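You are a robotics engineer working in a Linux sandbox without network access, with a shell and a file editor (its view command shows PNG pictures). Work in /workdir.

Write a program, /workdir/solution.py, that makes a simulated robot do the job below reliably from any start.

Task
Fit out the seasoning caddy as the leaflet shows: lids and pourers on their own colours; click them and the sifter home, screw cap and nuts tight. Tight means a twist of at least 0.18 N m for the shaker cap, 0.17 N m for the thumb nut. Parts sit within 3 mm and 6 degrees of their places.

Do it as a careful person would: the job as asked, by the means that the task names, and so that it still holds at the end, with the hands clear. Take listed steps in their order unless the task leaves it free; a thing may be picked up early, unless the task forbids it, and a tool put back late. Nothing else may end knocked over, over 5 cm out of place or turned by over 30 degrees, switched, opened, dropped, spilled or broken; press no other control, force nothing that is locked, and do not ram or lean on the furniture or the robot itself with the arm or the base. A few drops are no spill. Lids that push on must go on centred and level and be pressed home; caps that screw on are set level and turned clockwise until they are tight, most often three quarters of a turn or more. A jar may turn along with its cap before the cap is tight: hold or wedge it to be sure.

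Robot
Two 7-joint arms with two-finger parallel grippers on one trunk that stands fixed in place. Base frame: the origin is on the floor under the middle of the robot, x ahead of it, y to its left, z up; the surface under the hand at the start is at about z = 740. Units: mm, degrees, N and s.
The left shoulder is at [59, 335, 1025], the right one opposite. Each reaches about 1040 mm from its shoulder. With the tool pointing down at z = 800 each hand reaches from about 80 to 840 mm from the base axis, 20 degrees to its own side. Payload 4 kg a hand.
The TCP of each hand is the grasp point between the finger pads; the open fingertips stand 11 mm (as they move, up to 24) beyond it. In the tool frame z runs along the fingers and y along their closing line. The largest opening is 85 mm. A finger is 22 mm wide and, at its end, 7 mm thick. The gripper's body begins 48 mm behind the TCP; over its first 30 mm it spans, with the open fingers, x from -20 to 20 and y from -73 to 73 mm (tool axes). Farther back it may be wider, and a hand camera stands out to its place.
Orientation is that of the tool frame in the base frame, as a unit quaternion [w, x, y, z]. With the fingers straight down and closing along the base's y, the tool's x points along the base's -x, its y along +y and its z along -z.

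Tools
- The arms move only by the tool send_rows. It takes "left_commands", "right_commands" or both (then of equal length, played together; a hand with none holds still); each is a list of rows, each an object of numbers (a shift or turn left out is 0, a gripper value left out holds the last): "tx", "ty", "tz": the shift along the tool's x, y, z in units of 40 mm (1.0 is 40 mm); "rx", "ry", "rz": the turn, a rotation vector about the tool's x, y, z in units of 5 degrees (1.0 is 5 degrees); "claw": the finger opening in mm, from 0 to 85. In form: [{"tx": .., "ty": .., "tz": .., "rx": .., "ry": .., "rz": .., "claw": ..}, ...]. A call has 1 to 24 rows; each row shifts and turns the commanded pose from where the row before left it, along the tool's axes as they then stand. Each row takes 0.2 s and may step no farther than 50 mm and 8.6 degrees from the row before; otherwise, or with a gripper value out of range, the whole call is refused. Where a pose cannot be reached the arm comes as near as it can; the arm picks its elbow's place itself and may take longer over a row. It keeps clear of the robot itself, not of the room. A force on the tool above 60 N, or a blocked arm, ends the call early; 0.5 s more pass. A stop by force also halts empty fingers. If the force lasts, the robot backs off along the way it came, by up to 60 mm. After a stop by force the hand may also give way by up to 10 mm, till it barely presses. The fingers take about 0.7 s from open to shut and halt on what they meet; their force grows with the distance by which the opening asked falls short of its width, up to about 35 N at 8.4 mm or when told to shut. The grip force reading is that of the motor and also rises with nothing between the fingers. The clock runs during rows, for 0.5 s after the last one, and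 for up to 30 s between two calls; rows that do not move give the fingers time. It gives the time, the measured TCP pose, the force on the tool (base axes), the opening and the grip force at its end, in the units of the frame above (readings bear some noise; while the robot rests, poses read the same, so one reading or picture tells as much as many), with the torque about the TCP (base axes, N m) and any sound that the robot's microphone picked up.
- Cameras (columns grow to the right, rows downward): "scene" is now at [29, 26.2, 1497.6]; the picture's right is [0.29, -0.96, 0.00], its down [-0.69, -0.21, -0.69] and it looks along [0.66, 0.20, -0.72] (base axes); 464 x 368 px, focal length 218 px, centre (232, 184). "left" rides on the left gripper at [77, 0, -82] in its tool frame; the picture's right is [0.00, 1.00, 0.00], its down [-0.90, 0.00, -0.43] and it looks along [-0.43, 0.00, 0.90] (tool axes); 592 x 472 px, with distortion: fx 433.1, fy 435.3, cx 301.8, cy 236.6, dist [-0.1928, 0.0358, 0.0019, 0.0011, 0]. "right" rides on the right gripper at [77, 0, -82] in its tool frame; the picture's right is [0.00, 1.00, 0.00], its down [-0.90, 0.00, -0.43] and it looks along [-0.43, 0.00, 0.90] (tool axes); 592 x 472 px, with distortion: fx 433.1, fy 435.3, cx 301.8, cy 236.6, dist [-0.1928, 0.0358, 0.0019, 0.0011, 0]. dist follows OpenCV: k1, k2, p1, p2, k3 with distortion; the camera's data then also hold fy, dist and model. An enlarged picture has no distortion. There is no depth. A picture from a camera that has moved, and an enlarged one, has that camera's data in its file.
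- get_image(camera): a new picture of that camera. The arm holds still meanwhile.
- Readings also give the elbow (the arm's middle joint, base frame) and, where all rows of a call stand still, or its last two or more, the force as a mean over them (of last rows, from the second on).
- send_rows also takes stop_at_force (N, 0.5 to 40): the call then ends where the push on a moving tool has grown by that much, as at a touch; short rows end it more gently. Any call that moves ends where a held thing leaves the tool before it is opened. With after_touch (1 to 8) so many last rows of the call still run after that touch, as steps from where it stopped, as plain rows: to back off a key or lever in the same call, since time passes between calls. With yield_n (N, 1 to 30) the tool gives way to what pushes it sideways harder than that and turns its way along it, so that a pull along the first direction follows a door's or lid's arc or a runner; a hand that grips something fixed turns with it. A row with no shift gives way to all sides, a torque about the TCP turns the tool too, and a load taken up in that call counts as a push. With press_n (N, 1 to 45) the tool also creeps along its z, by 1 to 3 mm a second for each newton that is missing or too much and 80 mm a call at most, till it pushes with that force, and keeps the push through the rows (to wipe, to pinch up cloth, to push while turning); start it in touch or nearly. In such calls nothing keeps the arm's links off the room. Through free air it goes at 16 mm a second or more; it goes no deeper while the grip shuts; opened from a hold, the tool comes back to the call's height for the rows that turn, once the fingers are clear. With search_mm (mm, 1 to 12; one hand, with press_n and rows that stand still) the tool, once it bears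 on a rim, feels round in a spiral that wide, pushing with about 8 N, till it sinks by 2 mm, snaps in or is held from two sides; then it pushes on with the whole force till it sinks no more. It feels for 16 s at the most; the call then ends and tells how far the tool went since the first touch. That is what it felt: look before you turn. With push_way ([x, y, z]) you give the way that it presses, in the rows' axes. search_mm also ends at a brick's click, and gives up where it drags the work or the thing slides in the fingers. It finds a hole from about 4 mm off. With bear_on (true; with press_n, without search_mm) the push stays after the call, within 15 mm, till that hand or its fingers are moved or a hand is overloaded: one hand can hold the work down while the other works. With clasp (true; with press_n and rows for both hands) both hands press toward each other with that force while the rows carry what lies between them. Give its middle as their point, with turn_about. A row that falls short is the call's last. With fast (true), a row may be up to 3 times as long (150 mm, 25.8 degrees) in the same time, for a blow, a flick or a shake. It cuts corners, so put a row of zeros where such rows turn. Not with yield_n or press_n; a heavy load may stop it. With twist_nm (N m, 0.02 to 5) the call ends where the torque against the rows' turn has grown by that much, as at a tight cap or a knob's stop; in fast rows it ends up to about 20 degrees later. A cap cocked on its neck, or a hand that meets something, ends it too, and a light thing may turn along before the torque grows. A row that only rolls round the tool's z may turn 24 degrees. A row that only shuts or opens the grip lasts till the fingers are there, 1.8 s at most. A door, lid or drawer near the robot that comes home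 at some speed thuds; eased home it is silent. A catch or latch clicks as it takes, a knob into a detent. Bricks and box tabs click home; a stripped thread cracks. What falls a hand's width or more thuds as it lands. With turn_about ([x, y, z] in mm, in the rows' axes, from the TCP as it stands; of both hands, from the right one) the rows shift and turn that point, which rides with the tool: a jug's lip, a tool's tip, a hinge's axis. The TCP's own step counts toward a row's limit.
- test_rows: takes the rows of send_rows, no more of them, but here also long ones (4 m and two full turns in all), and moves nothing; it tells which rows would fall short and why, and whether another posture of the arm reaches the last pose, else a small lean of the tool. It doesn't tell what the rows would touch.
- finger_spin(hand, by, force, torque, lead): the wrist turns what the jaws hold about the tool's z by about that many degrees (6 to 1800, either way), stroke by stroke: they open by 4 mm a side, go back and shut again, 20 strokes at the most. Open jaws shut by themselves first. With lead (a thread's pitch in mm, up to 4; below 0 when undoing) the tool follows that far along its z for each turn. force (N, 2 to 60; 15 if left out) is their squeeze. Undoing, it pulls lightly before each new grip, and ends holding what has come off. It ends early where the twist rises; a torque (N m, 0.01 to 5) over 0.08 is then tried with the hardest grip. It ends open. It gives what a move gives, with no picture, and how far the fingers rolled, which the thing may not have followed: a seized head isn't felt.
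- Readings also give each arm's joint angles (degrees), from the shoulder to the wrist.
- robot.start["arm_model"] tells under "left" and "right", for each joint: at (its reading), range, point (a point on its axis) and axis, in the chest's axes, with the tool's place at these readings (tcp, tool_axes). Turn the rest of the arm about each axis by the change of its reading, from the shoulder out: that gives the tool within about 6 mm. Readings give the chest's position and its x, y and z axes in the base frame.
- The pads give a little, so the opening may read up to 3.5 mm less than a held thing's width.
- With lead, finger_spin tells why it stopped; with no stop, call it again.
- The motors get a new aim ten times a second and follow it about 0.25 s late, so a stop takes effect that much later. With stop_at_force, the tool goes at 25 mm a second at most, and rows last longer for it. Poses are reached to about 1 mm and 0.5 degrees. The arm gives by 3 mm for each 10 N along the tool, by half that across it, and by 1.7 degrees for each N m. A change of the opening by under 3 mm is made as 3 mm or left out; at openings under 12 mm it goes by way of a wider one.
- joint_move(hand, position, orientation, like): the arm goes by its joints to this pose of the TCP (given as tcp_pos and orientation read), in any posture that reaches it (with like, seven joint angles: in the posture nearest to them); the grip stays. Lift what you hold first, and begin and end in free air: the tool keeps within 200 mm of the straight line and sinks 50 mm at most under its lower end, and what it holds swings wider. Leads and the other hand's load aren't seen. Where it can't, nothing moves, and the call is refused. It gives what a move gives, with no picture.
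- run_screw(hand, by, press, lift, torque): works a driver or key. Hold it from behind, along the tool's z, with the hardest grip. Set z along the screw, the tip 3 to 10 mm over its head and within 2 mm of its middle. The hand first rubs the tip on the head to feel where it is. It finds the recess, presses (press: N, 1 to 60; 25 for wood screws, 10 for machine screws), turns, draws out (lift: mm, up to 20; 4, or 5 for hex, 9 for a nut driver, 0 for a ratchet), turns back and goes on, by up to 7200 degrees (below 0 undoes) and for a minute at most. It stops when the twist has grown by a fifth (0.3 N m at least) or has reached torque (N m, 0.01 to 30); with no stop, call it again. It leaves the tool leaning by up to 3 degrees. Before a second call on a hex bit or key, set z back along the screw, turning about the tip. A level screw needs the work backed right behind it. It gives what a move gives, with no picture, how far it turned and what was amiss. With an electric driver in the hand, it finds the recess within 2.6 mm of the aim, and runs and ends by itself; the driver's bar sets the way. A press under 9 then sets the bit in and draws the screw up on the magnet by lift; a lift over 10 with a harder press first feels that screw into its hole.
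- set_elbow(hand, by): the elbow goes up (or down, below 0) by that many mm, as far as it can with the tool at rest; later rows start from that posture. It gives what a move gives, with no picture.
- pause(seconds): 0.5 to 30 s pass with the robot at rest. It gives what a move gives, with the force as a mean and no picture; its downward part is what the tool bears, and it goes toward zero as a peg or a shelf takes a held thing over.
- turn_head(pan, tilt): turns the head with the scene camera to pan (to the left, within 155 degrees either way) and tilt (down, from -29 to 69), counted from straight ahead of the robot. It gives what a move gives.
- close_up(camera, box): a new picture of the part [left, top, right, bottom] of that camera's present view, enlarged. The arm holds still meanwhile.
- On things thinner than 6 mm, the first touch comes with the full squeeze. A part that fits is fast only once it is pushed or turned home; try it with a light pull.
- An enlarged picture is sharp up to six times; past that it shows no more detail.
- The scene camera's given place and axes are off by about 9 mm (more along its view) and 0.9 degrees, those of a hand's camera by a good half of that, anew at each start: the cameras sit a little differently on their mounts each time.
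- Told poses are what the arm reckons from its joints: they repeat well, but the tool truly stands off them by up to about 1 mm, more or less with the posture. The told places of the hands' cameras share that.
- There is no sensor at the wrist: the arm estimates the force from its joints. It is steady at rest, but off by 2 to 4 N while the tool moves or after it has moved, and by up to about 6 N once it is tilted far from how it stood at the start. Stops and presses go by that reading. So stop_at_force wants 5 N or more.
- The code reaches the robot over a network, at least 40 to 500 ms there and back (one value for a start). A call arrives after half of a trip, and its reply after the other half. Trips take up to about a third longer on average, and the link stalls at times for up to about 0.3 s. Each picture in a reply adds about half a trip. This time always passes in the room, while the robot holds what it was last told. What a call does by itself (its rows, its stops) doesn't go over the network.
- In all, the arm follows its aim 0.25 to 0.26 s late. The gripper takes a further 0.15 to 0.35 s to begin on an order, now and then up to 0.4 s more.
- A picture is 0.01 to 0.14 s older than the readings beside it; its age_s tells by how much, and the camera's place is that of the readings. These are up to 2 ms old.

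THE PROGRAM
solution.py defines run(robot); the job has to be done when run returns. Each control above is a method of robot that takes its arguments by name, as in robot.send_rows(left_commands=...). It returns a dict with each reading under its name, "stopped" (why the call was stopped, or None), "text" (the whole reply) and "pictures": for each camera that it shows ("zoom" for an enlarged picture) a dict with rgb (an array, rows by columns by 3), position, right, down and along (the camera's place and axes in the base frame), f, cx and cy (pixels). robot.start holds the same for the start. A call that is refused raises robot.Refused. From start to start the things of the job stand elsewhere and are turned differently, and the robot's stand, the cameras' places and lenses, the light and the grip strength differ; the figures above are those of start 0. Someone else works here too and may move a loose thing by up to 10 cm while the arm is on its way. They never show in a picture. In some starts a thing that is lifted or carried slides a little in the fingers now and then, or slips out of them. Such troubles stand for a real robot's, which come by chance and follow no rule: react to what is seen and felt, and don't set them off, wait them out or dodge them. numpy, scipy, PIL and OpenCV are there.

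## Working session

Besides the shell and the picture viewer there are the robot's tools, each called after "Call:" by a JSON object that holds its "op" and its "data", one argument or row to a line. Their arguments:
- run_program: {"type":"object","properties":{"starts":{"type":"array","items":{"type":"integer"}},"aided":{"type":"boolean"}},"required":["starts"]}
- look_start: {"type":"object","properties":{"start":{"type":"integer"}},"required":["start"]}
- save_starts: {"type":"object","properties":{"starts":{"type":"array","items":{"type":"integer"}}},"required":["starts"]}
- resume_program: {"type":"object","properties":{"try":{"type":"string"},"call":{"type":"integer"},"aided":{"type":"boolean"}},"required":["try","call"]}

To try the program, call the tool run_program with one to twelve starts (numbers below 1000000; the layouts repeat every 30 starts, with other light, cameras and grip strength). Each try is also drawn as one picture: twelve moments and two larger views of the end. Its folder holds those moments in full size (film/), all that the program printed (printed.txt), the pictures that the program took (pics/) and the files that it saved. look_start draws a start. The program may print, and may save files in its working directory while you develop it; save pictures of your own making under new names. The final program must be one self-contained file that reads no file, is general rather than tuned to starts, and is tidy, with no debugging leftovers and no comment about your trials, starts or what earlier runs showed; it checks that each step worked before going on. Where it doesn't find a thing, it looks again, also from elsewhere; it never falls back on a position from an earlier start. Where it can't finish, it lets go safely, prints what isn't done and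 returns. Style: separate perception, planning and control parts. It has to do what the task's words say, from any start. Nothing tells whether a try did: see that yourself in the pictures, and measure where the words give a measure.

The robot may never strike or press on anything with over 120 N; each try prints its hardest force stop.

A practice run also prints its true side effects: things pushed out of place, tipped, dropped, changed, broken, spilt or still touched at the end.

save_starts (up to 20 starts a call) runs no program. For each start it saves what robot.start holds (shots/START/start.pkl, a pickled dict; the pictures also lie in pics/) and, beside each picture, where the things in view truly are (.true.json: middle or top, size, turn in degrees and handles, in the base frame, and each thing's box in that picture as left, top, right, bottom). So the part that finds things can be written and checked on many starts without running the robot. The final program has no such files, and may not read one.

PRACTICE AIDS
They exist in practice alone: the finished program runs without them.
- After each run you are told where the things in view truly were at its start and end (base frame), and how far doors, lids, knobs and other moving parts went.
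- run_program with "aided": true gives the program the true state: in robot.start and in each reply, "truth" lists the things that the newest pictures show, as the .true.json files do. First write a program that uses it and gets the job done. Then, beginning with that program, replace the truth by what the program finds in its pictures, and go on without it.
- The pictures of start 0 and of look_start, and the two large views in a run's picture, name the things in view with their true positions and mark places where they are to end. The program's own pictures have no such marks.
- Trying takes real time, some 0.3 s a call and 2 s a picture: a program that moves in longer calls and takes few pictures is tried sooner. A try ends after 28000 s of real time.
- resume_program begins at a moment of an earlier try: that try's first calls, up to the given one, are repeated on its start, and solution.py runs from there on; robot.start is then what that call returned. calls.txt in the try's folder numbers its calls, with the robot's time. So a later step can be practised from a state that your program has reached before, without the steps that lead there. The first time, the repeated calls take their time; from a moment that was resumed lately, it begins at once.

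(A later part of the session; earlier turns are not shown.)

```bash
cd /workdir && wc -l src/*.py && cat src/f_job.py | sed -n 1,420p
```

```text
   132 src/a_geom.py
   260 src/b_models.py
   544 src/c_percept.py
   466 src/d_plan.py
   191 src/e_ctrl.py
   677 src/f_job.py
  2270 total
# ====================================================================== the job: getting about, finding, carrying

LOOKOUTS = {'left': [(680, 200), (560, 500), (720, 500)], 'right': [(780, -130), (560, -130)]}
MORE_LOOKOUTS = {'left': [(500, 200), (580, 720), (760, 650)], 'right': [(560, -380), (780, -380), (520, 40)]}


class Workplace:
    """The two hands and the things on the table: finds the things, picks them up and puts them down."""

    def __init__(self, robot):
        self.link = Link(robot)
        self.hands = {side: Hand(self.link, side) for side in ('left', 'right')}
        self.left, self.right = self.hands.values()
        self.tray, self.handle = Thing('tray', TRAY, 'walnut'), Thing('handle', HANDLE, 'walnut')
        self.long = Thing('long divider', LONG_DIVIDER, 'bamboo')
        self.shorts = [Thing('short divider', SHORT_DIVIDER, 'bamboo') for _ in range(2)]
        self.back_row = [Thing('black cruet', CRUET, 'black'), Thing('green cruet', CRUET, 'green'),
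                         Thing('shaker', SHAKER, 'red')]
        self.stoppers = [Thing('black pourer', POURER, 'black'), Thing('green pourer', POURER, 'green'),
                         Thing('sifter', SIFTER, 'dotted')]
        self.cap = Thing('cap', CAP, 'red')
        self.pots, self.lids = ([Thing(f'{colour} {name}', model, colour) for colour in ('blue', 'pink', 'yellow')]
                                for name, model in (('pot', POT), ('lid', LID)))
        self.nuts = [Thing('thumb nut', NUT, 'brass') for _ in range(2)]
        self.things = [self.tray, self.handle, self.long, *self.shorts, *self.back_row, *self.stoppers, self.cap,
                       *self.pots, *self.lids, *self.nuts]
        self.rack, self.leaflet = Thing('rack', RACK, 'bamboo'), Thing('leaflet', LEAFLET, 'printed')
        self.ground = None

    def known(self, *but):
        """The things whose places are known, but for these and those in the hands."""
        held = [hand.load for hand in self.hands.values()]
        return [thing for thing in [*self.things, self.rack, self.leaflet]
                if thing.pose is not None and not thing.is_lost and thing not in [*but, *held]]

    def obstacles(self, *but):
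        return obstacle_points(self.known(*but))

    # ---------------------------------------------------------------- getting about

    def travel(self, hand, goal, opening=None):
        """Like fly, but the other hand makes room first."""
        other = self.hands[OTHER[hand.side]]
        if other.load is None:
            self.park(other)
        self.fly(hand, goal, opening)

    def fly(self, hand, goal, opening=None):
        """Takes a hand over the things to a pose; an arm that gets into a tangle starts afresh."""
        step = 25 if hand.load else 45
        for _ in range(2):
            way = self.way_to(hand, goal, opening)
            if way[0][2, 3] > hand.aim[2, 3] + 1:
                hand.glide(way[0], step)
            hand.glide(way[-1], step, via=way[1:-1], claw=opening)
            if hand.is_at(goal, 12) and (hand.load or not hand.is_flipped):
                return hand.is_at(goal, 2.5) or hand.go(goal, step)
            note('UNFOLD', hand.read('joint angles'))
            hand.unfold(parking(hand.side))
        raise Trouble(f'the {hand.side} hand fell short of its goal')

    def way_to(self, hand, goal, opening):
        """A load is kept low, and over free table where that can be."""
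        points, bodies = self.obstacles(), hand.bodies(max(hand.opening, opening or 0))
        if hand.load:
            track = self.ground.track(*[(pose @ hand.grip)[:2, 3] for pose in (hand.aim, goal)], points[::4])
            way = route(hand.side, hand.aim, goal, bodies, points[::2], track)
            if all(reaches(hand.side, pose) for pose in way):
                return way
        return route(hand.side, hand.aim, goal, bodies, points[::2])

    def park(self, hand):
        if not hand.is_at(parking(hand.side), 20):
            self.fly(hand, parking(hand.side))

    def look_down(self, hand, spot, height=440):
        self.travel(hand, camera_over(hand.side, spot, height), None if hand.load else 85)
        return hand.look()

    # ---------------------------------------------------------------- finding things

    def survey(self):
        """Finds the tray, sets both cameras right by it, and finds all the parts."""
        view = self.find_tray()
        middle = self.tray.position + Z * WALL
        ahead = bearing('left', middle)
        self.set_camera(self.left, (5, 5, 0.5, 0, 0, 1),
                        [frame(middle + Z * 135, pointing(ahead + yaw)) for yaw in (300, 210, 120, 30)]
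                        + [camera_toward(middle, 280, pointing(ahead + 70, -20)), camera_over('left', middle, 330)])
        views = [view] + [self.look_down(self.left, spot) for spot in LOOKOUTS['left'][1:]]
        view.pose = view.tool @ CAMERA @ offset(self.left.mount)
        self.park(self.left)
        ahead = bearing('right', middle)
        self.set_camera(self.right, (0.7, 0.7, 0.5, 0, 0, 0.1),
                        [camera_toward(middle, 380, pointing(ahead - 35, -15)),
                         camera_toward(middle, 260, pointing(ahead - 150, 35)),
                         camera_toward(middle, 400, pointing(ahead - 180, 50)),
                         camera_toward(middle, 260, pointing(ahead - 205, 40))])
        views += [self.look_down(self.right, spot) for spot in LOOKOUTS['right']]
        identify(views, [thing for thing in self.things if thing.pose is None], self.known())
        self.ground = Ground(self.known())
        for thing in self.things:
            if thing.pose is None:
                self.search(thing)
        self.ground = Ground(self.things)
        self.shorts.sort(key=lambda short: np.linalg.norm(short.position - self.long.position))
        along = np.cross(self.shorts[0].position - self.long.position, Z) @ self.shorts[0].pose[:3, 0]
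        self.rack.pose = self.shorts[0].pose @ standing(-Z * RACK_FLOOR, 0 if along > 0 else 180)
        self.leaflet.pose = frame(self.handle.position)

    def find_tray(self):
        """Returns the view that showed it."""
        for side, spot in self.lookouts():
            view = self.look_down(self.hands[side], spot)
            if identify([view], [self.tray], self.known(self.tray)):
                if not faces_front(view, self.tray.pose):
                    self.tray.pose = self.tray.pose @ standing((0, 0, 0), 180)
                return view
        raise Trouble('the tray was not found')

    def set_camera(self, hand, tray_doubt, poses):
        views, shifts = [], []
        for pose in poses:
            hand.move(pose, 45)
            views.append(hand.look())
            shifts.append(views[-1].tool[:3, 3] - hand.pose[:3, 3])
        hand.camera_shift = hand.camera_shift + np.mean(shifts, axis=0)
        for view in views:
            view.tool = shifted(view.tool, -np.mean(shifts, axis=0))
        pose = shifted(self.tray.pose, Z * (TABLE - self.tray.position[2]))
        for _ in range(3):
            hand.mount, found, support = calibrate(views, pose, tray_doubt, hand.mount)
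            pose = found if hand is self.left else pose
        note('camera', hand.side, hand.mount, hand.camera_shift, found[:3, 3], heading(found[:3, 0]), support)
        if support < 0.5:
            raise Trouble(f'the {hand.side} camera could not be set by the tray')
        self.tray.pose = shifted(pose, Z * (TABLE - pose[2, 3]))

    def lookouts(self, near=None):
        """Places to look down from, each with its hand; from `near` outward, if that is given."""
        spots = [(side, spot) for table in (LOOKOUTS, MORE_LOOKOUTS) for side in table for spot in table[side]]
        if near is None:
            return spots
        return [(nearest_side(near), near[:2]), *sorted(spots, key=lambda item: np.linalg.norm(item[1] - near[:2]))]

    def search(self, thing):
        """Looks for a thing where it was last, then from one lookout after another, and follows up each clue."""
        last, visited, best = None if thing.pose is None else thing.middle, [], (None, 0.18)
        for side, spot in self.lookouts(last):
            view = self.look_down(self.hands[side], spot)
            if last is None and identify([view], [thing], self.known()):
                return
            self.refresh(self.tray, view, 5.0)
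            spots = likely_spots([view], thing, self.known(thing), np.array([*spot, TABLE]) if last is None else last, self.ground)
            for clue in spots[:3] + ([] if last is None else [last * (1, 1, 0) + Z * (TABLE + 20)]):
                if all(np.linalg.norm(clue - other) > 60 for other in visited):
                    visited.append(clue)
                    best = max(best, self.hunt(thing, clue), key=lambda result: result[1])
                if best[1] > 0.27:
                    break
            if best[1] > 0.27 or len(visited) > 7:
                break
        if best[0] is None:
            raise Trouble(f'the {thing.name} was not found')
        thing.pose, thing.base, thing.is_lost = best[0], best[0][2, 3], False

    def hunt(self, thing, spot):
        """Looks at a spot from several sides. Returns the thing's likeliest pose there, and its merit."""
        hand, views = self.hands[nearest_side(spot)], []
        distance = 270 + np.ptp(thing.model.cloud, axis=0).max() / 3
        for pose in viewpoints(hand.side, spot, distance, self.known(thing)):
            self.travel(hand, pose, 85)
            views.append(hand.look())
        pose, merit = find_anyhow(views, thing, self.known(thing), spot, self.ground)
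        note('hunt', thing.name, spot, len(views), merit, *([] if pose is None else [pose[:3, 3], angle_between(pose[:3, 2], Z)]), truth_near(thing))
        return pose, merit

    def refresh(self, thing, view, doubt=3.0, least=0.35):
        """Measures anew where a resting thing is. Returns whether the view shows it there."""
        others = self.known(thing)
        for hand in self.hands.values():
            if hand.load not in (None, thing):
                hand.load.pose = hand.pose @ hand.grip
                others.append(hand.load)
        pose, support = remeasure(thing, view, doubt, others)
        note('refresh', thing.name, pose[:3, 3] - thing.position, heading((pose @ inverse(thing.pose))[:3, 0]), support)
        if support < (0.5 if thing is self.tray else least):
            return False
        thing.move_to(pose)
        return True

    def check_tray(self):
        """Measures the tray from above, with a hand that holds something if there is one. Returns the view."""
        hand = self.right if self.right.load else self.left
        view = self.look_down(hand, self.tray.position, 400 if hand.load else 320)
        if not self.refresh(self.tray, view, 5.0) and not self.refresh(self.tray, view, 12.0):
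            for pose in tray_guesses(view, self.tray):
                self.tray.move_to(pose)
                if self.refresh(self.tray, view, 5.0):
                    return self.look_down(hand, self.tray.position, 400 if hand.load else 320)
            raise Trouble('the tray is not where it was')
        return view

    # ---------------------------------------------------------------- taking and bringing

    def take(self, thing, goal, sides, leans):
        """Grips a thing in a way that suits its goal. Returns the hand and the goal, turned as planned."""
        for _ in range(8):
            was_sought = thing.is_lost
            if thing.is_lost:
                self.search(thing)
            plan = thing.is_upright and plan_transfer(thing, goal, self.obstacles(thing, self.leaflet), sides, leans)
            if not plan:
                self.rescue(thing)
            elif self.pick(thing, plan[0], was_sought):
                return self.hands[plan[0].side], plan[1]
        raise Trouble(f'the {thing.name} could not be gripped')

    def pick(self, thing, grasp, is_sure):
        """Comes to a thing, looks at it once more, grips and lifts it. Returns whether that worked."""
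        hand, before, others = self.hands[grasp.side], thing.position, self.known(thing)
        note('pick', thing.name, grasp.side, grasp.width, coordinates(grasp.side, thing.pose @ grasp.pose))
        self.travel(hand, backed_off(thing.pose @ grasp.pose, 80), grasp.opening)
        view = hand.look()
        is_seen = (self.refresh(thing, view, 2.5, 0.55) or thing.is_upright and identify([view], [thing], others, before, 25)
                   or self.refresh(thing, view, 2.5))
        thing.is_lost = not (is_seen or is_sure)
        if thing.is_lost or np.linalg.norm(thing.position - before) > 6:
            return False
        tool = thing.pose @ grasp.pose
        hand.go(backed_off(tool, 45))
        if not hand.move(tool, 6, stop_at_force=10) or np.linalg.norm(hand.pose[:3, 3] - tool[:3, 3]) < 3:
            hand.claw(0)
            note('grip', hand.opening, hand.read('grip_force'))
            if hand.holds(grasp):
                view = hand.look()
                self.refresh(thing, view, 1.5, 0.45)
                hand.take_on(thing, grasp, inverse(view.tool) @ thing.pose, thing.pose)
                note('held', (hand.grip @ grasp.pose)[:3, 3])
                hand.go(shifted(hand.aim, Z * 25), 8)
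                return True
            hand.claw(grasp.opening)
        hand.move(backed_off(tool, 80), 15)
        thing.is_lost = True
        return False

    def bring(self, hand, goal, target, entry):
        """Carries the held thing to `entry` mm over its goal, which rides with the target. Returns the goal."""
        local = inverse(target.pose) @ goal
        for is_last in (False, True):
            outlook = shifted(backed_off(target.pose @ local @ inverse(hand.grip), 60 + entry / 2), Z * entry / 2)
            lift = max(lift_needed(boxes, outlook @ at, self.obstacles(), 4) for boxes, at in hand.bodies(hand.opening))
            self.travel(hand, shifted(outlook, Z * max(lift, 0)))
            hand.check_load()
            if self.refresh(target, hand.look(), 4.0 if target is self.tray else 2.0, 0.3) or is_last:
                break
            self.refresh(target, self.check_tray())
        goal = target.pose @ local
        over = shifted(goal, Z * entry) @ inverse(hand.grip)
        hand.go(shifted(over, Z * max(0, hand.aim[2, 3] - over[2, 3])), 15)
        hand.go(over, 10)
        for _ in range(3):
            miss = inverse(goal) @ hand.pose @ hand.grip
            note('miss', miss[:3, 3] - Z * entry, rotation_vector(miss[:3, :3]))
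            if np.linalg.norm(miss[:2, 3]) < 0.8 and np.linalg.norm(rotation_vector(miss[:3, :3])) < 0.8:
                break
            hand.go(shifted(over, Z * 4), 4)
            hand.go(over, 2)
        return goal

    def lower(self, hand, goal, slack=3.5, depth=1.5):
        """Lowers the held thing till it rests, no more than `slack` over its goal. Returns its pose."""
        seat = goal @ inverse(hand.grip)
        if not hand.move(shifted(seat, Z * 5), 5, touching=True, stop_at_force=10):
            hand.move(hand.pressing(seat, depth), 1.5, touching=True, stop_at_force=10)
        height = (hand.pose @ hand.grip)[2, 3] - goal[2, 3]
        note('down', (hand.pose @ hand.grip - goal)[:3, 3], hand.read('force'))
        hand.check_load()
        if height > slack:
            raise Trouble(f'the {hand.load.name} did not go down')
        return shifted(goal, Z * height)

    def release(self, hand, pose):
        """Opens the fingers and draws the hand back to where it sees the thing."""
        hand.claw(min(hand.grasp.opening, hand.grasp.width + 10))
        hand.load.pose, hand.load.base, hand.load = pose, pose[2, 3], None
        hand.move(backed_off(hand.aim, 30), 8)
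        hand.move(backed_off(hand.aim, 50), 25)

    def put_down(self, hand, pose):
        self.travel(hand, shifted(pose, Z * 25) @ inverse(hand.grip))
        self.lower(hand, pose, 99, 5)
        self.release(hand, pose)

    # ---------------------------------------------------------------- things that have fallen

    def rescue(self, thing):
        """Stands a thing up on free table, or comes a step closer to that."""
        for hand in self.hands.values():
            self.park(hand)
        for play, spared in ((14, ()), (7, (self.leaflet,))):
            planner = RescuePlanner(thing, self.obstacles(thing, *spared), self.ground, play)
            plan = next((plan for plan in planner.plans() if self.is_in_reach(thing, plan)), None)
            if plan:
                note('rescue', thing.name, play, plan.rest[:3, 3], plan.rest[2, 2], plan.meeting is not None)
                hand = self.hands[plan.pick.side]
                if self.pick(thing, plan.pick, True):
                    self.put_down(self.hand_over(hand, plan) if plan.taker else hand, plan.rest)
                return
            neighbour = self.in_the_way_of(thing)
            if neighbour:
                self.rescue(neighbour)
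                return
        raise Trouble(f'there is no way to grip the {thing.name}')

    def in_the_way_of(self, thing):
        """The nearest loose part that stands close by a fallen one, if any."""
        surface = KDTree(obstacle_points([thing]))
        gaps = {other: surface.query(obstacle_points([other]))[0].min() for other in self.known(thing)
                if other in self.things[1:] and other.is_upright and not other.carrier and not thing.is_upright}
        return min((other for other in gaps if gaps[other] < 25), key=gaps.get, default=None)

    def is_in_reach(self, thing, plan):
        moves = [(plan.pick, thing.pose, plan.rest)]
        if plan.taker:
            moves = [(plan.pick, thing.pose, plan.meeting), (plan.taker, plan.meeting, plan.rest)]
        for grasp, *poses in moves:
            first, last = (pose @ grasp.pose for pose in poses)
            if not self.hands[grasp.side].can_follow([backed_off(first, 80), first, shifted(first, Z * 60),
                                                      shifted(last, Z * 60), last, backed_off(last, 80)]):
                return False
        return True

    def hand_over(self, giver, plan):
        """Passes the held thing to the other hand, and returns that."""
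        thing, taker, tool = giver.load, self.hands[plan.taker.side], plan.meeting @ plan.taker.pose
        self.travel(giver, plan.meeting @ inverse(giver.grip))
        self.fly(taker, backed_off(tool, 90), plan.taker.opening)
        taker.go(backed_off(tool, 40), 15)
        taker.go(tool, 6, stop_at_force=12)
        taker.claw(0)
        note('taken over', taker.opening, taker.read('force'), giver.read('force'))
        if not taker.holds(plan.taker):
            raise Trouble(f'the {thing.name} could not be handed over')
        giver.claw(giver.grasp.opening)
        giver.load = None
        taker.take_on(thing, plan.taker, inverse(plan.taker.pose), plan.rest)
        giver.go(backed_off(giver.aim, 90), 10)
        return taker

    def draw_back(self):
        """Takes both hands up and out of the work; a thing that is still held stays in the fingers."""
        for hand in sorted(self.hands.values(), key=lambda hand: hand.load is not None):
            hand.resync()
            if hand.load and not hand.holds(hand.grasp):
                hand.load.pose, hand.load.is_lost, hand.load = hand.aim @ hand.grip, True, None
            if hand.load and hand.aim[2, 3] < TABLE + 240:
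                hand.move(shifted(hand.aim, Z * 50), 8)
            elif not hand.load and clearance(gripper_model(hand.opening), hand.aim, self.obstacles()) < 20:
                hand.claw(hand.opening + 10)
                hand.move(backed_off(hand.aim, 70), 8)

    def let_go(self):
        """Puts what is still held back where it was taken from."""
        self.draw_back()
        for hand in self.hands.values():
            if hand.load:
                self.put_down(hand, hand.origin)


# ====================================================================== the job: the leaflet's steps

class Job(Workplace):
    """Fits out the caddy."""

    def cells(self):
        """Each jar's place in the tray."""
        return {jar: frame((x, y, FLOOR)) for row, y in ((self.back_row, CELL_Y), (self.pots, -CELL_Y))
                for jar, x in zip(row, (-CELL_X, 0, CELL_X))}

    def steps(self):
        """The leaflet's steps in their order, each as the part, what fits it, and where."""
        cells = self.cells()
        return [(self.long, self.fit_divider, standing(Z * FLOOR)),
                *((short, self.fit_divider, standing((x, 0, FLOOR), 90)) for short, x in zip(self.shorts, (-36, 36))),
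                *((jar, self.stand_jar, cells[jar]) for jar in self.back_row),
                *((stopper, self.click_on, jar) for stopper, jar in zip(self.stoppers, self.back_row)),
                (self.cap, self.screw_cap, self.back_row[2]),
                *((pot, self.stand_jar, cells[pot]) for pot in self.pots),
                *((lid, self.click_on, pot) for lid, pot in zip(self.lids, self.pots)),
                (self.handle, self.fit_handle, frame(Z * WALL)),
                *((nut, self.screw_nut, end) for nut, end in zip(self.nuts, (-1, 1)))]

    def carry_out(self, thing, step, where):
        """Does a step. After a setback it draws back, takes stock and tries again."""
        for attempt in range(7):
            try:
                if attempt:
                    self.let_go()
                    self.check_tray()
                return step(thing, where)
            except Trouble as trouble:
                note('TROUBLE', trouble)
                print(f'Setback with the {thing.name}: {trouble}.')
        raise Trouble(f'the {thing.name} could not be fitted')

    def leave(self):
        """Puts down what is still held, and takes both hands clear."""
        self.let_go()
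        for hand in self.hands.values():
            self.park(hand)

    # ---------------------------------------------------------------- dividers and jars

    def side_view(self, point, way, lean, distance):
        """A picture by the right hand of what the left one holds, laid onto the tray that it shows as well."""
        axes = pointing(heading(self.tray.pose[:3, 1]) + way + 180, lean)
        if np.linalg.norm(self.right.aim - camera_toward(point, distance, axes)) > 10:
            self.right.move(camera_toward(point, distance, axes), 45, claw=85)
        view = self.right.look()
```

```bash
cd /workdir && cat src/e_ctrl.py
```

```text
# ====================================================================== control

class Trouble(Exception):
    """A step didn't go as planned."""


def rows_along(poses):
    """The rows that lead from the first of the poses through the others.

    The robot takes a row's shift to the nearest 0.1 mm, so each row makes up for what the last one lost.
    """
    rows, reached = [], poses[0]
    for pose in poses[1:]:
        step = inverse(reached) @ pose
        six = np.hstack([step[:3, 3].round(1), rotation_vector(step[:3, :3]).round(2)])
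        rows.append(dict(zip(('tx', 'ty', 'tz', 'rx', 'ry', 'rz'), map(float, six / (40, 40, 40, 5, 5, 5)))))
        reached = reached @ offset(six)
    return rows


class Link:
    """Passes calls to the robot, and keeps its latest readings and the sounds that it has heard."""

    def __init__(self, robot):
        self.robot, self.readings, self.sounds = robot, dict(robot.start), []

    def call(self, control, **arguments):
        try:
            reply = getattr(self.robot, control)(**arguments)
        except self.robot.Refused as refusal:
            raise Trouble(f'the robot refused a call: {refusal}') from refusal
        self.readings.update(reply)
        for row in reply['text'].splitlines():
            if row.startswith('heard'):
                self.sounds += re.findall('snap|pop|crack|thud', row)
        return reply


class Hand:
    """One arm with its gripper and camera. It keeps track of the pose that the arm was last sent to."""

    def __init__(self, link, side):
        self.link, self.side = link, side
        self.aim, self.aim_is_sure = self.pose, True
        self.mount = np.zeros(6)           # how the camera really sits, against CAMERA
        self.camera_shift = np.zeros(3)    # what its given place adds to the arm's readings
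        self.load = None                   # the thing in the fingers
        self.grasp = self.grip = None      # how it was taken, and its pose in the tool frame as best known
        self.origin = None                 # a pose that it can be put back in

    def read(self, name):
        return np.array(self.link.readings[f'{self.side}_{name}'], float)

    @property
    def pose(self):
        return frame(self.read('tcp_pos'), Rotation.from_quat(np.roll(self.read('orientation'), -1)).as_matrix())

    @property
    def opening(self):
        return float(self.read('opening'))

    @property
    def is_flipped(self):
        """Whether the wrist has flipped over, which leaves its joints little room."""
        return self.read('joint angles')[5] < 0 and wrist_pitch(self.side, self.pose) > 20

    def is_at(self, pose, within):
        """Whether the hand is so many mm, and half as many degrees, from a pose at most."""
        miss = inverse(pose) @ self.pose
        return max(np.linalg.norm(miss[:3, 3]), 2 * np.linalg.norm(rotation_vector(miss[:3, :3]))) < within

    def holds(self, grasp):
        return abs(self.opening - grasp.width + 0.5) < 3

    def check_load(self):
        if not self.holds(self.grasp):
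            raise Trouble(f'the {self.load.name} has left the fingers')

    def take_on(self, thing, grasp, grip, origin):
        self.load, self.grasp, self.grip, self.origin = thing, grasp, grip, origin

    def bodies(self, opening):
        """The hand and its load, each as boxes and their pose in the tool frame."""
        load = [(bounds(self.load.model)[None], self.grip)] if self.load else []
        return [(gripper_model(opening), np.eye(4)), *load]

    def can_follow(self, poses):
        """Asks the robot whether the arm would get through these poses."""
        rows = rows_along([self.aim, *path(self.side, [self.aim, *poses], 160, 40)])
        try:
            return 'every row is in reach' in self.link.call('test_rows', **{f'{self.side}_commands': rows})['text']
        except Trouble:
            return False

    def send(self, rows, **options):
        """Plays rows, in as many calls as it takes. Returns why they were stopped, if they were."""
        for first in range(0, len(rows), 24):
            reply = self.link.call('send_rows', **{f'{self.side}_commands': rows[first:first + 24]}, **options)
            if reply['stopped'] or 'out of reach' in reply['text']:
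                break
        return reply['stopped']

    def move(self, goal, step=40.0, turn_step=8.0, via=(), claw=None, touching=False, **options):
        """Goes to a pose, straight or through others. Returns why the move was stopped, if it was."""
        way = path(self.side, [self.aim, *via, goal], step, turn_step)
        rows, goal = rows_along([self.aim, *way]), way[-1]
        if claw is not None:
            rows[0]['claw'] = float(claw)
        stopped = self.send(rows, **options)
        error = np.hstack([self.pose[:3, 3] - goal[:3, 3], rotation_vector(self.pose[:3, :3] @ goal[:3, :3].T)])
        if stopped:
            self.resync()
        elif touching:
            self.aim = goal
        else:
            error *= 0.3 if self.aim_is_sure and np.linalg.norm(error) < 2.5 else 1
            self.aim, self.aim_is_sure = frame(goal[:3, 3] + error[:3], rotation(error[3:]) @ goal[:3, :3]), True
        return stopped

    def resync(self):
        self.aim, self.aim_is_sure = self.pose, False

    def glide(self, goal, step=40.0, **options):
        """A move that nothing may stop."""
        self.complain(self.move(goal, step, **options))

    def complain(self, stopped):
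        """Fingers that slip round a cap or nut stop a move as if they had lost a load; that does no harm."""
        if stopped and (self.load or 'left the tool' not in stopped):
            raise Trouble(f'the {self.side} hand was {stopped.split(";")[0]}')

    def go(self, goal, step=40.0, **options):
        """A move through free air, which has to arrive."""
        for _ in range(2):
            self.glide(goal, step, **options)
            if self.is_at(goal, 2.5):
                return
        if not self.is_at(goal, 8):
            raise Trouble(f'the {self.side} hand fell short of its goal')

    def unfold(self, goal):
        """Rises clear of the things, and swings to a pose with the arm in its usual posture."""
        self.move(shifted(self.aim, Z * max(goal[2, 3] - self.aim[2, 3], 0)), 25)
        turn = np.roll(Rotation.from_matrix(goal[:3, :3]).as_quat(), 1)
        reply = self.link.call('joint_move', hand=self.side, position=goal[:3, 3].tolist(), orientation=turn.tolist(),
                               like=[0, 10, 0, 100, 0, 50, 0])
        self.resync()
        self.complain(reply['stopped'])

    def claw(self, opening):
        self.send([{'claw': float(np.clip(opening, 0, 85))}])

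    def ratchet(self, axis, angle, shut, opened):
        """One clockwise stroke about the plumb line through `axis`: shut, turn, open and come back."""
        arc = [shifted(turned(self.aim, -Z * angle * k, axis), -Z * k) for k in np.linspace(0, 1, 6)]
        rows = rows_along([*arc, *arc[-2::-1]])
        stopped = self.send([{'claw': shut}, *rows[:5], {'claw': opened}, *rows[5:]])
        if stopped:
            self.resync()
            self.complain(stopped)
            self.claw(opened)
            self.go(arc[0], 4)

    def wind_up(self, axis, angle, shut, opened, feeler):
        """A slow clockwise stroke and back, in which the fingers may slip. Returns the highest twist.

        feeler: the hand whose torque tells it. Single readings scatter, so neighbours are averaged.
        """
        start, readings = self.aim, []
        for claw, shares in ((shut, np.linspace(0.1, 1, 9)), (opened, np.linspace(0.8, 0, 5))):
            self.claw(claw)
            for share in shares:
                self.glide(turned(start, -Z * angle * share, axis), touching=True)
                readings.append(feeler.twist_about(axis) * (1 if feeler is self else -1))
            note('  force', self.read('grip_force'), np.array(readings[-len(shares):]))
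        return np.convolve(readings[:9], (0.5, 0.5), 'valid').max() - np.mean(readings[9:])

    def pressing(self, touch, depth):
        """The pose to aim at for a push straight down: under load the arm gives way outward, too."""
        inward = unit((SHOULDER[self.side] - touch[:3, 3]) * (1, 1, 0))
        return shifted(touch, depth * (0.24 * inward - Z))

    def twist_about(self, point):
        """The torque on this hand about the plumb line through a point, in N m."""
        return float((self.read('moment') + np.cross(self.read('tcp_pos') - point, self.read('force')) / 1000)[2])

    def look(self):
        picture = self.link.call('get_image', camera=self.side)['pictures'][self.side]
        return View(picture, shifted(tool_of(picture), -self.camera_shift), self.opening, self.mount)
```

```bash
cd /workdir && sed -n 420,680p src/f_job.py
```

```text
        view = self.right.look()
        self.left.check_load()
        self.left.load.pose = self.left.pose @ self.left.grip
        seen, support = fit_pose(TRAY, self.tray.pose, [view], (2.5, 2.5, 2, 0.3, 0.3, 0.4), [*self.known(self.tray), self.left.load])
        note('side view', seen[:3, 3] - self.tray.position, support)
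        view.move_by(self.tray.pose @ inverse(seen))
        return view

    def fit_divider(self, divider, place):
        """The other hand checks how the divider lies in the fingers, and then how it sits in the tray."""
        hand, goal = self.take(divider, self.tray.pose @ place, ['left'], (0, 10, 20))
        goal = self.bring(hand, goal, self.tray, 64)
        lookout = goal[:3, 3] + Z * 45, 45, 70, 300
        seen, support = divider_seen(self.side_view(*lookout), divider, hand.pose @ hand.grip, self.known(), (0, 8, 16))
        slide = inverse(divider.pose) @ seen
        if support < 0.35 or slide[2, 3] < -8:
            raise Trouble('it has slid in the fingers')
        hand.grip = hand.grip @ frame(slide[:3, 3] * (1, 0, 1), rotation(rotation_vector(slide[:3, :3]) * Y))
        for way in slotting(divider.model):
            tools = [goal @ pose @ inverse(hand.grip) for pose in way]
            stopped = hand.move(tools[-1], 1.5, 0.4, via=tools[:-1], touching=True, stop_at_force=12)
            height, reached = way[-1][2, 3], (inverse(goal) @ hand.pose @ hand.grip)[2, 3]
            note('slide to', way[-1][:3, 3], (inverse(goal) @ hand.pose @ hand.grip)[:3, 3], hand.read('force'))
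            if reached > max(height + 2.5, 6) or stopped and height > 3:
                raise Trouble('it did not go into its slot')
        seen, support = divider_seen(self.side_view(*lookout), divider, goal, self.known(), (0, -8, -16))
        if support < 0.3 or apply(seen, divider.model.patch)[:, 2].max() > goal[2, 3] + DIVIDER_HEIGHT + 8:
            raise Trouble('it does not sit in its slot')
        self.release(hand, goal)
        divider.mount_on(self.tray)
        self.check_tray()

    def stand_jar(self, jar, place):
        hand, goal = self.take(jar, self.tray.pose @ place, ['right', 'left'], range(0, 55, 5))
        goal = self.bring(hand, goal, self.tray, 52)
        self.lower(hand, goal, 8, 2.5)
        self.release(hand, goal)
        jar.is_lost = not self.refresh(jar, hand.look(), 2.0, 0.22)
        if jar.is_lost:
            raise Trouble('it does not stand in its cell')
        jar.mount_on(self.tray)

    def measure_jars(self):
        """Returns how far each jar in the tray is from the middle of its cell, in the base frame."""
        view, misses = self.check_tray(), {}
        for jar, cell in self.cells().items():
            if jar.carrier and self.refresh(jar, view, 2.5, 0.3):
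                misses[jar] = (jar.position - apply(self.tray.pose, cell[:3, 3])) * (1, 1, 0)
        note('jars', *[miss[:2] for miss in misses.values()])
        return misses

    def centre_jars(self):
        """Slides each closed jar that stands off its place there, by its closure."""
        hand = self.left
        for _ in range(3):
            astray = {jar: miss for jar, miss in self.measure_jars().items() if jar.riders and np.linalg.norm(miss) > 1.8}
            for jar, miss in astray.items():
                closure = jar.riders[-1]
                width, height = GRIPS[closure.model]
                grip = plan_upright(closure.position + Z * (height + fingertip(width)), width + 12, self.obstacles(jar, *jar.riders))
                self.travel(hand, backed_off(grip, 40), width + 12)
                hand.go(grip, 6, stop_at_force=10)
                hand.claw(0)
                hand.move(shifted(grip, -miss), 1, touching=True)
                hand.claw(width + 12)
                hand.go(backed_off(hand.aim, 40), 10)
                jar.move_to(shifted(jar.pose, -miss))
            if not astray:
                return

    # ---------------------------------------------------------------- closures

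    def set_on(self, closure, jar, height, entry):
        """Lays a closure loosely on its jar, where it rests at about that height."""
        hand, goal = self.take(closure, frame(jar.position + Z * height), ['left', 'right'], range(0, 45, 5))
        goal = self.bring(hand, goal, jar, entry)
        self.lower(hand, goal)
        self.release(hand, goal)
        closure.mount_on(jar)

    def confirm_on(self, closure, view):
        """Measures a closure that was laid on, and gives it up for lost if the view doesn't show it there."""
        if not self.refresh(closure, view, 1.5, 0.25):
            closure.unmount()
            closure.is_lost = True
            raise Trouble('it does not lie where it was put')

    def click_on(self, closure, jar):
        """Presses a closure home with the fingertips, till its click is heard."""
        depth, top, opening = {POURER: (8, 20.3, 13), SIFTER: (7, 11.3, 13), LID: (6.7, 25.5, 0)}[closure.model]
        hand, seat = self.left, jar.model.height - depth
        if not closure.carrier:
            self.link.sounds.clear()
            self.set_on(closure, jar, seat + 1.5, depth + 6)
        touch = plan_upright(closure.position + Z * (top + fingertip(opening)), opening, self.obstacles(closure, jar))
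        self.travel(hand, backed_off(touch, 50), 60)
        before = closure.position
        self.confirm_on(closure, hand.look())
        touch = shifted(touch, closure.position - before)
        hand.claw(opening)
        hand.go(backed_off(touch, 5), 10)
        for push in range(4, 30, 4):
            hand.move(hand.pressing(touch, push), 2, touching=True)
            note('press', push, hand.pose[:3, 3] - touch[:3, 3], hand.read('force'))
            if hand.read('force')[2] > (14 if self.has_clicked() else 34):
                break
        hand.move(touch, 3, touching=True)
        hand.go(backed_off(touch, 25), 10)
        hand.claw(60)
        if not self.has_clicked():
            raise Trouble('it did not click home')
        closure.pose = frame(jar.position + Z * seat)

    def has_clicked(self):
        return [sound for sound in self.link.sounds if sound in ('snap', 'pop')][-1:] == ['snap']

    def screw_cap(self, cap, shaker):
        if not cap.carrier:
            self.set_on(cap, shaker, 74.5, 17)
            self.confirm_on(cap, self.look_down(self.left, cap.position, 260))
            self.run_down(cap)
        self.tighten(cap, shaker)
        self.centre_jars()

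    def run_down(self, cap):
        """Spins the cap down its thread; a light push keeps the jar from turning along."""
        hand, yaw = self.left, bearing('left', cap.position) + 300
        for _ in range(3):
            grip = frame(cap.position + Z * (10 + fingertip(51.4)), pointing(yaw))
            self.travel(hand, backed_off(grip, 30), 64)
            hand.go(grip, 8, stop_at_force=12)
            hand.claw(0)
            hand.move(hand.pressing(grip, 9), 3, touching=True)
            end = shifted(turned(grip, -Z * 250, grip[:3, 3]), -Z * 250 / 360 * 3)
            hand.move(hand.pressing(end, 9), 3, 20, touching=True)
            note('spun', hand.pose[:3, 3] - grip[:3, 3], hand.read('force'))
            hand.move(end, 3, touching=True)
            hand.claw(64)
            cap.pose = shifted(cap.pose, -Z * 2)
            hand.go(backed_off(end, 30), 10)

    def tighten(self, cap, shaker):
        """The right hand holds the jar and feels the twist, while the left one turns till its fingers slip."""
        left, right = self.left, self.right
        cap.pose = frame(shaker.position + Z * 68.5)
        self.measure_jars()
        hold = plan_hold(shaker, self.obstacles(shaker, *shaker.riders))
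        if hold is None:
            raise Trouble('there is no way to hold the shaker')
        grip = frame(shaker.position + Z * (81 + fingertip(51.4)), pointing(heading(hold[:3, 2]) + 220))
        self.fly(left, backed_off(grip, 170), 64)
        self.fly(right, backed_off(hold, 70), 66)
        right.go(backed_off(hold, 30), 10)
        right.go(hold, 5, stop_at_force=10)
        right.claw(0)
        left.go(backed_off(grip, 30), 20)
        left.go(grip, 5, stop_at_force=10)
        tight_strokes = 0
        for _ in range(12):
            twist = left.wind_up(shaker.position, 70, 48.5, 64, right)
            note('twist', twist)
            tight_strokes += twist > 0.27
            if tight_strokes == 2:
                break
        left.go(backed_off(left.aim, 170), 20)
        right.claw(66)
        right.go(backed_off(hold, 70), 10)
        if tight_strokes < 2:
            raise Trouble('it did not get tight')

    # ---------------------------------------------------------------- handle and nuts

    def fit_handle(self, handle, place):
        """The hand that holds the handle can't see its feet, so the other one sights them onto the studs."""
        if not self.left.load:
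            self.centre_jars()
        hand, goal = self.take(handle, self.tray.pose @ place, ['left'], (0, 10, 20, 30))
        goal = self.bring(hand, goal, self.tray, 24)
        holes = np.array([X, -X]) * STUD_X
        for _ in range(3):
            self.sight_handle(hand)
            miss = apply(inverse(goal) @ handle.pose, holes) - holes
            note('holes', miss[0], miss[1])
            hand.go(shifted(goal, Z * 22) @ inverse(hand.grip), 4, turn_step=1)
            if np.abs(miss[:, :2]).max() < 2.5:
                break
        self.feel_onto_studs(hand, shifted(goal, Z * 10.5))
        self.lower(hand, goal)
        self.release(hand, goal)
        handle.mount_on(self.tray)

    def feel_onto_studs(self, hand, pose):
        """Rubs the handle's feet lightly over the studs in a spiral, so that each hole drops over its own."""
        tool = pose @ inverse(hand.grip)
        spiral = [shifted(tool, 2.6 * np.sqrt(share) * circle(1, 1260 * share)[0]) for share in np.linspace(0, 1, 43)]
        hand.glide(tool, 1.2, via=spiral, touching=True)
        note('spiral', (hand.pose @ hand.grip - pose)[:3, 3], hand.read('force'))

    def sight_handle(self, holder):
        """Measures the held handle against the tray, which each of the views shows with it."""
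        views = [self.side_view(apply(self.tray.pose, np.array([end * STUD_X, 0, 48])), *lookout)
                 for end, *lookout in ((1, 97, 55, 260), (1, 42, 60, 260), (-1, 32, 70, 330))]
        self.park(self.right)
        self.handle.pose, support = fit_pose(HANDLE, self.handle.pose, views, (2.5, 2.5, 2.5, 1.5, 1.5, 0.7),
                                             self.known(self.tray), self.handle.pose @ frame(Z * 50))
        note('handle support', support)
        holder.grip = inverse(holder.aim) @ self.handle.pose

    def screw_nut(self, nut, end):
        """Spins a nut down with a light squeeze, then winds it up with a firmer one till the fingers slip."""
        hand = self.left
        if not nut.carrier:
            if not hand.load:
                self.check_tray()
            hand, goal = self.take(nut, self.tray.pose @ frame((end * STUD_X, 0, 43)), ['left'], (0, 5, 10, 15))
            goal = self.bring(hand, goal, self.tray, 12)
            self.lower(hand, goal, 3)
            self.release(hand, goal)
            nut.mount_on(self.tray)
        axes = pointing(heading(-end * self.tray.pose[:3, 0]), -10)
        middle = frame(np.array([*nut.position[:2], TABLE + 46]) - axes[:, 2] * fingertip(24.4), axes)
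        self.travel(hand, backed_off(middle, 60), 32)
        self.confirm_on(nut, hand.look())
        hand.go(middle, 6, stop_at_force=10)
        tight_strokes = 0
        for strokes in (10, 10, 10, 3, 1, 1, 3, 3, 3, 3):
            hand.go(turned(middle, Z * 40, nut.position), 4)
            for _ in range(strokes):
                hand.ratchet(nut.position, 80, 22.0, 31.0)
            nut.pose = shifted(nut.pose, -Z * min(strokes * 0.2, nut.position[2] - TABLE - WALL - 3))
            seen, support = fit_pose(NUT, nut.pose, [hand.look()], (0.3, 0.3, 2, 0, 0, 0))
            note('nut', seen[:3, 3] - self.tray.position, support, hand.read('force'), truth_of('caddy'))
            if seen[2, 3] < TABLE + WALL + 5.5 and nut.position[2] < TABLE + WALL + 3.1:
                hand.go(turned(middle, Z * 14, nut.position), 4)
                tight_strokes += hand.wind_up(nut.position, 28, 0, 31, hand) > 0.21
            if tight_strokes == 2:
                hand.go(backed_off(hand.aim, 80), 10)
                return
        raise Trouble('it did not get tight')


def run(robot):
    job, done = Job(robot), 0
    try:
        job.survey()
        for thing, step, where in job.steps():
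            checkpoint(job, thing)
            job.carry_out(thing, step, where)
            done += 1
        checkpoint(job, None)
        job.centre_jars()
        print('The caddy is fitted out.')
    except Trouble as trouble:
        print(f'Stopped: {trouble}. Not done:', ', '.join(step[0].name for step in job.steps()[done:]) or 'the last check')
    try:
        job.leave()
    except Trouble as trouble:
        print(f'The hands are not clear: {trouble}.')
```

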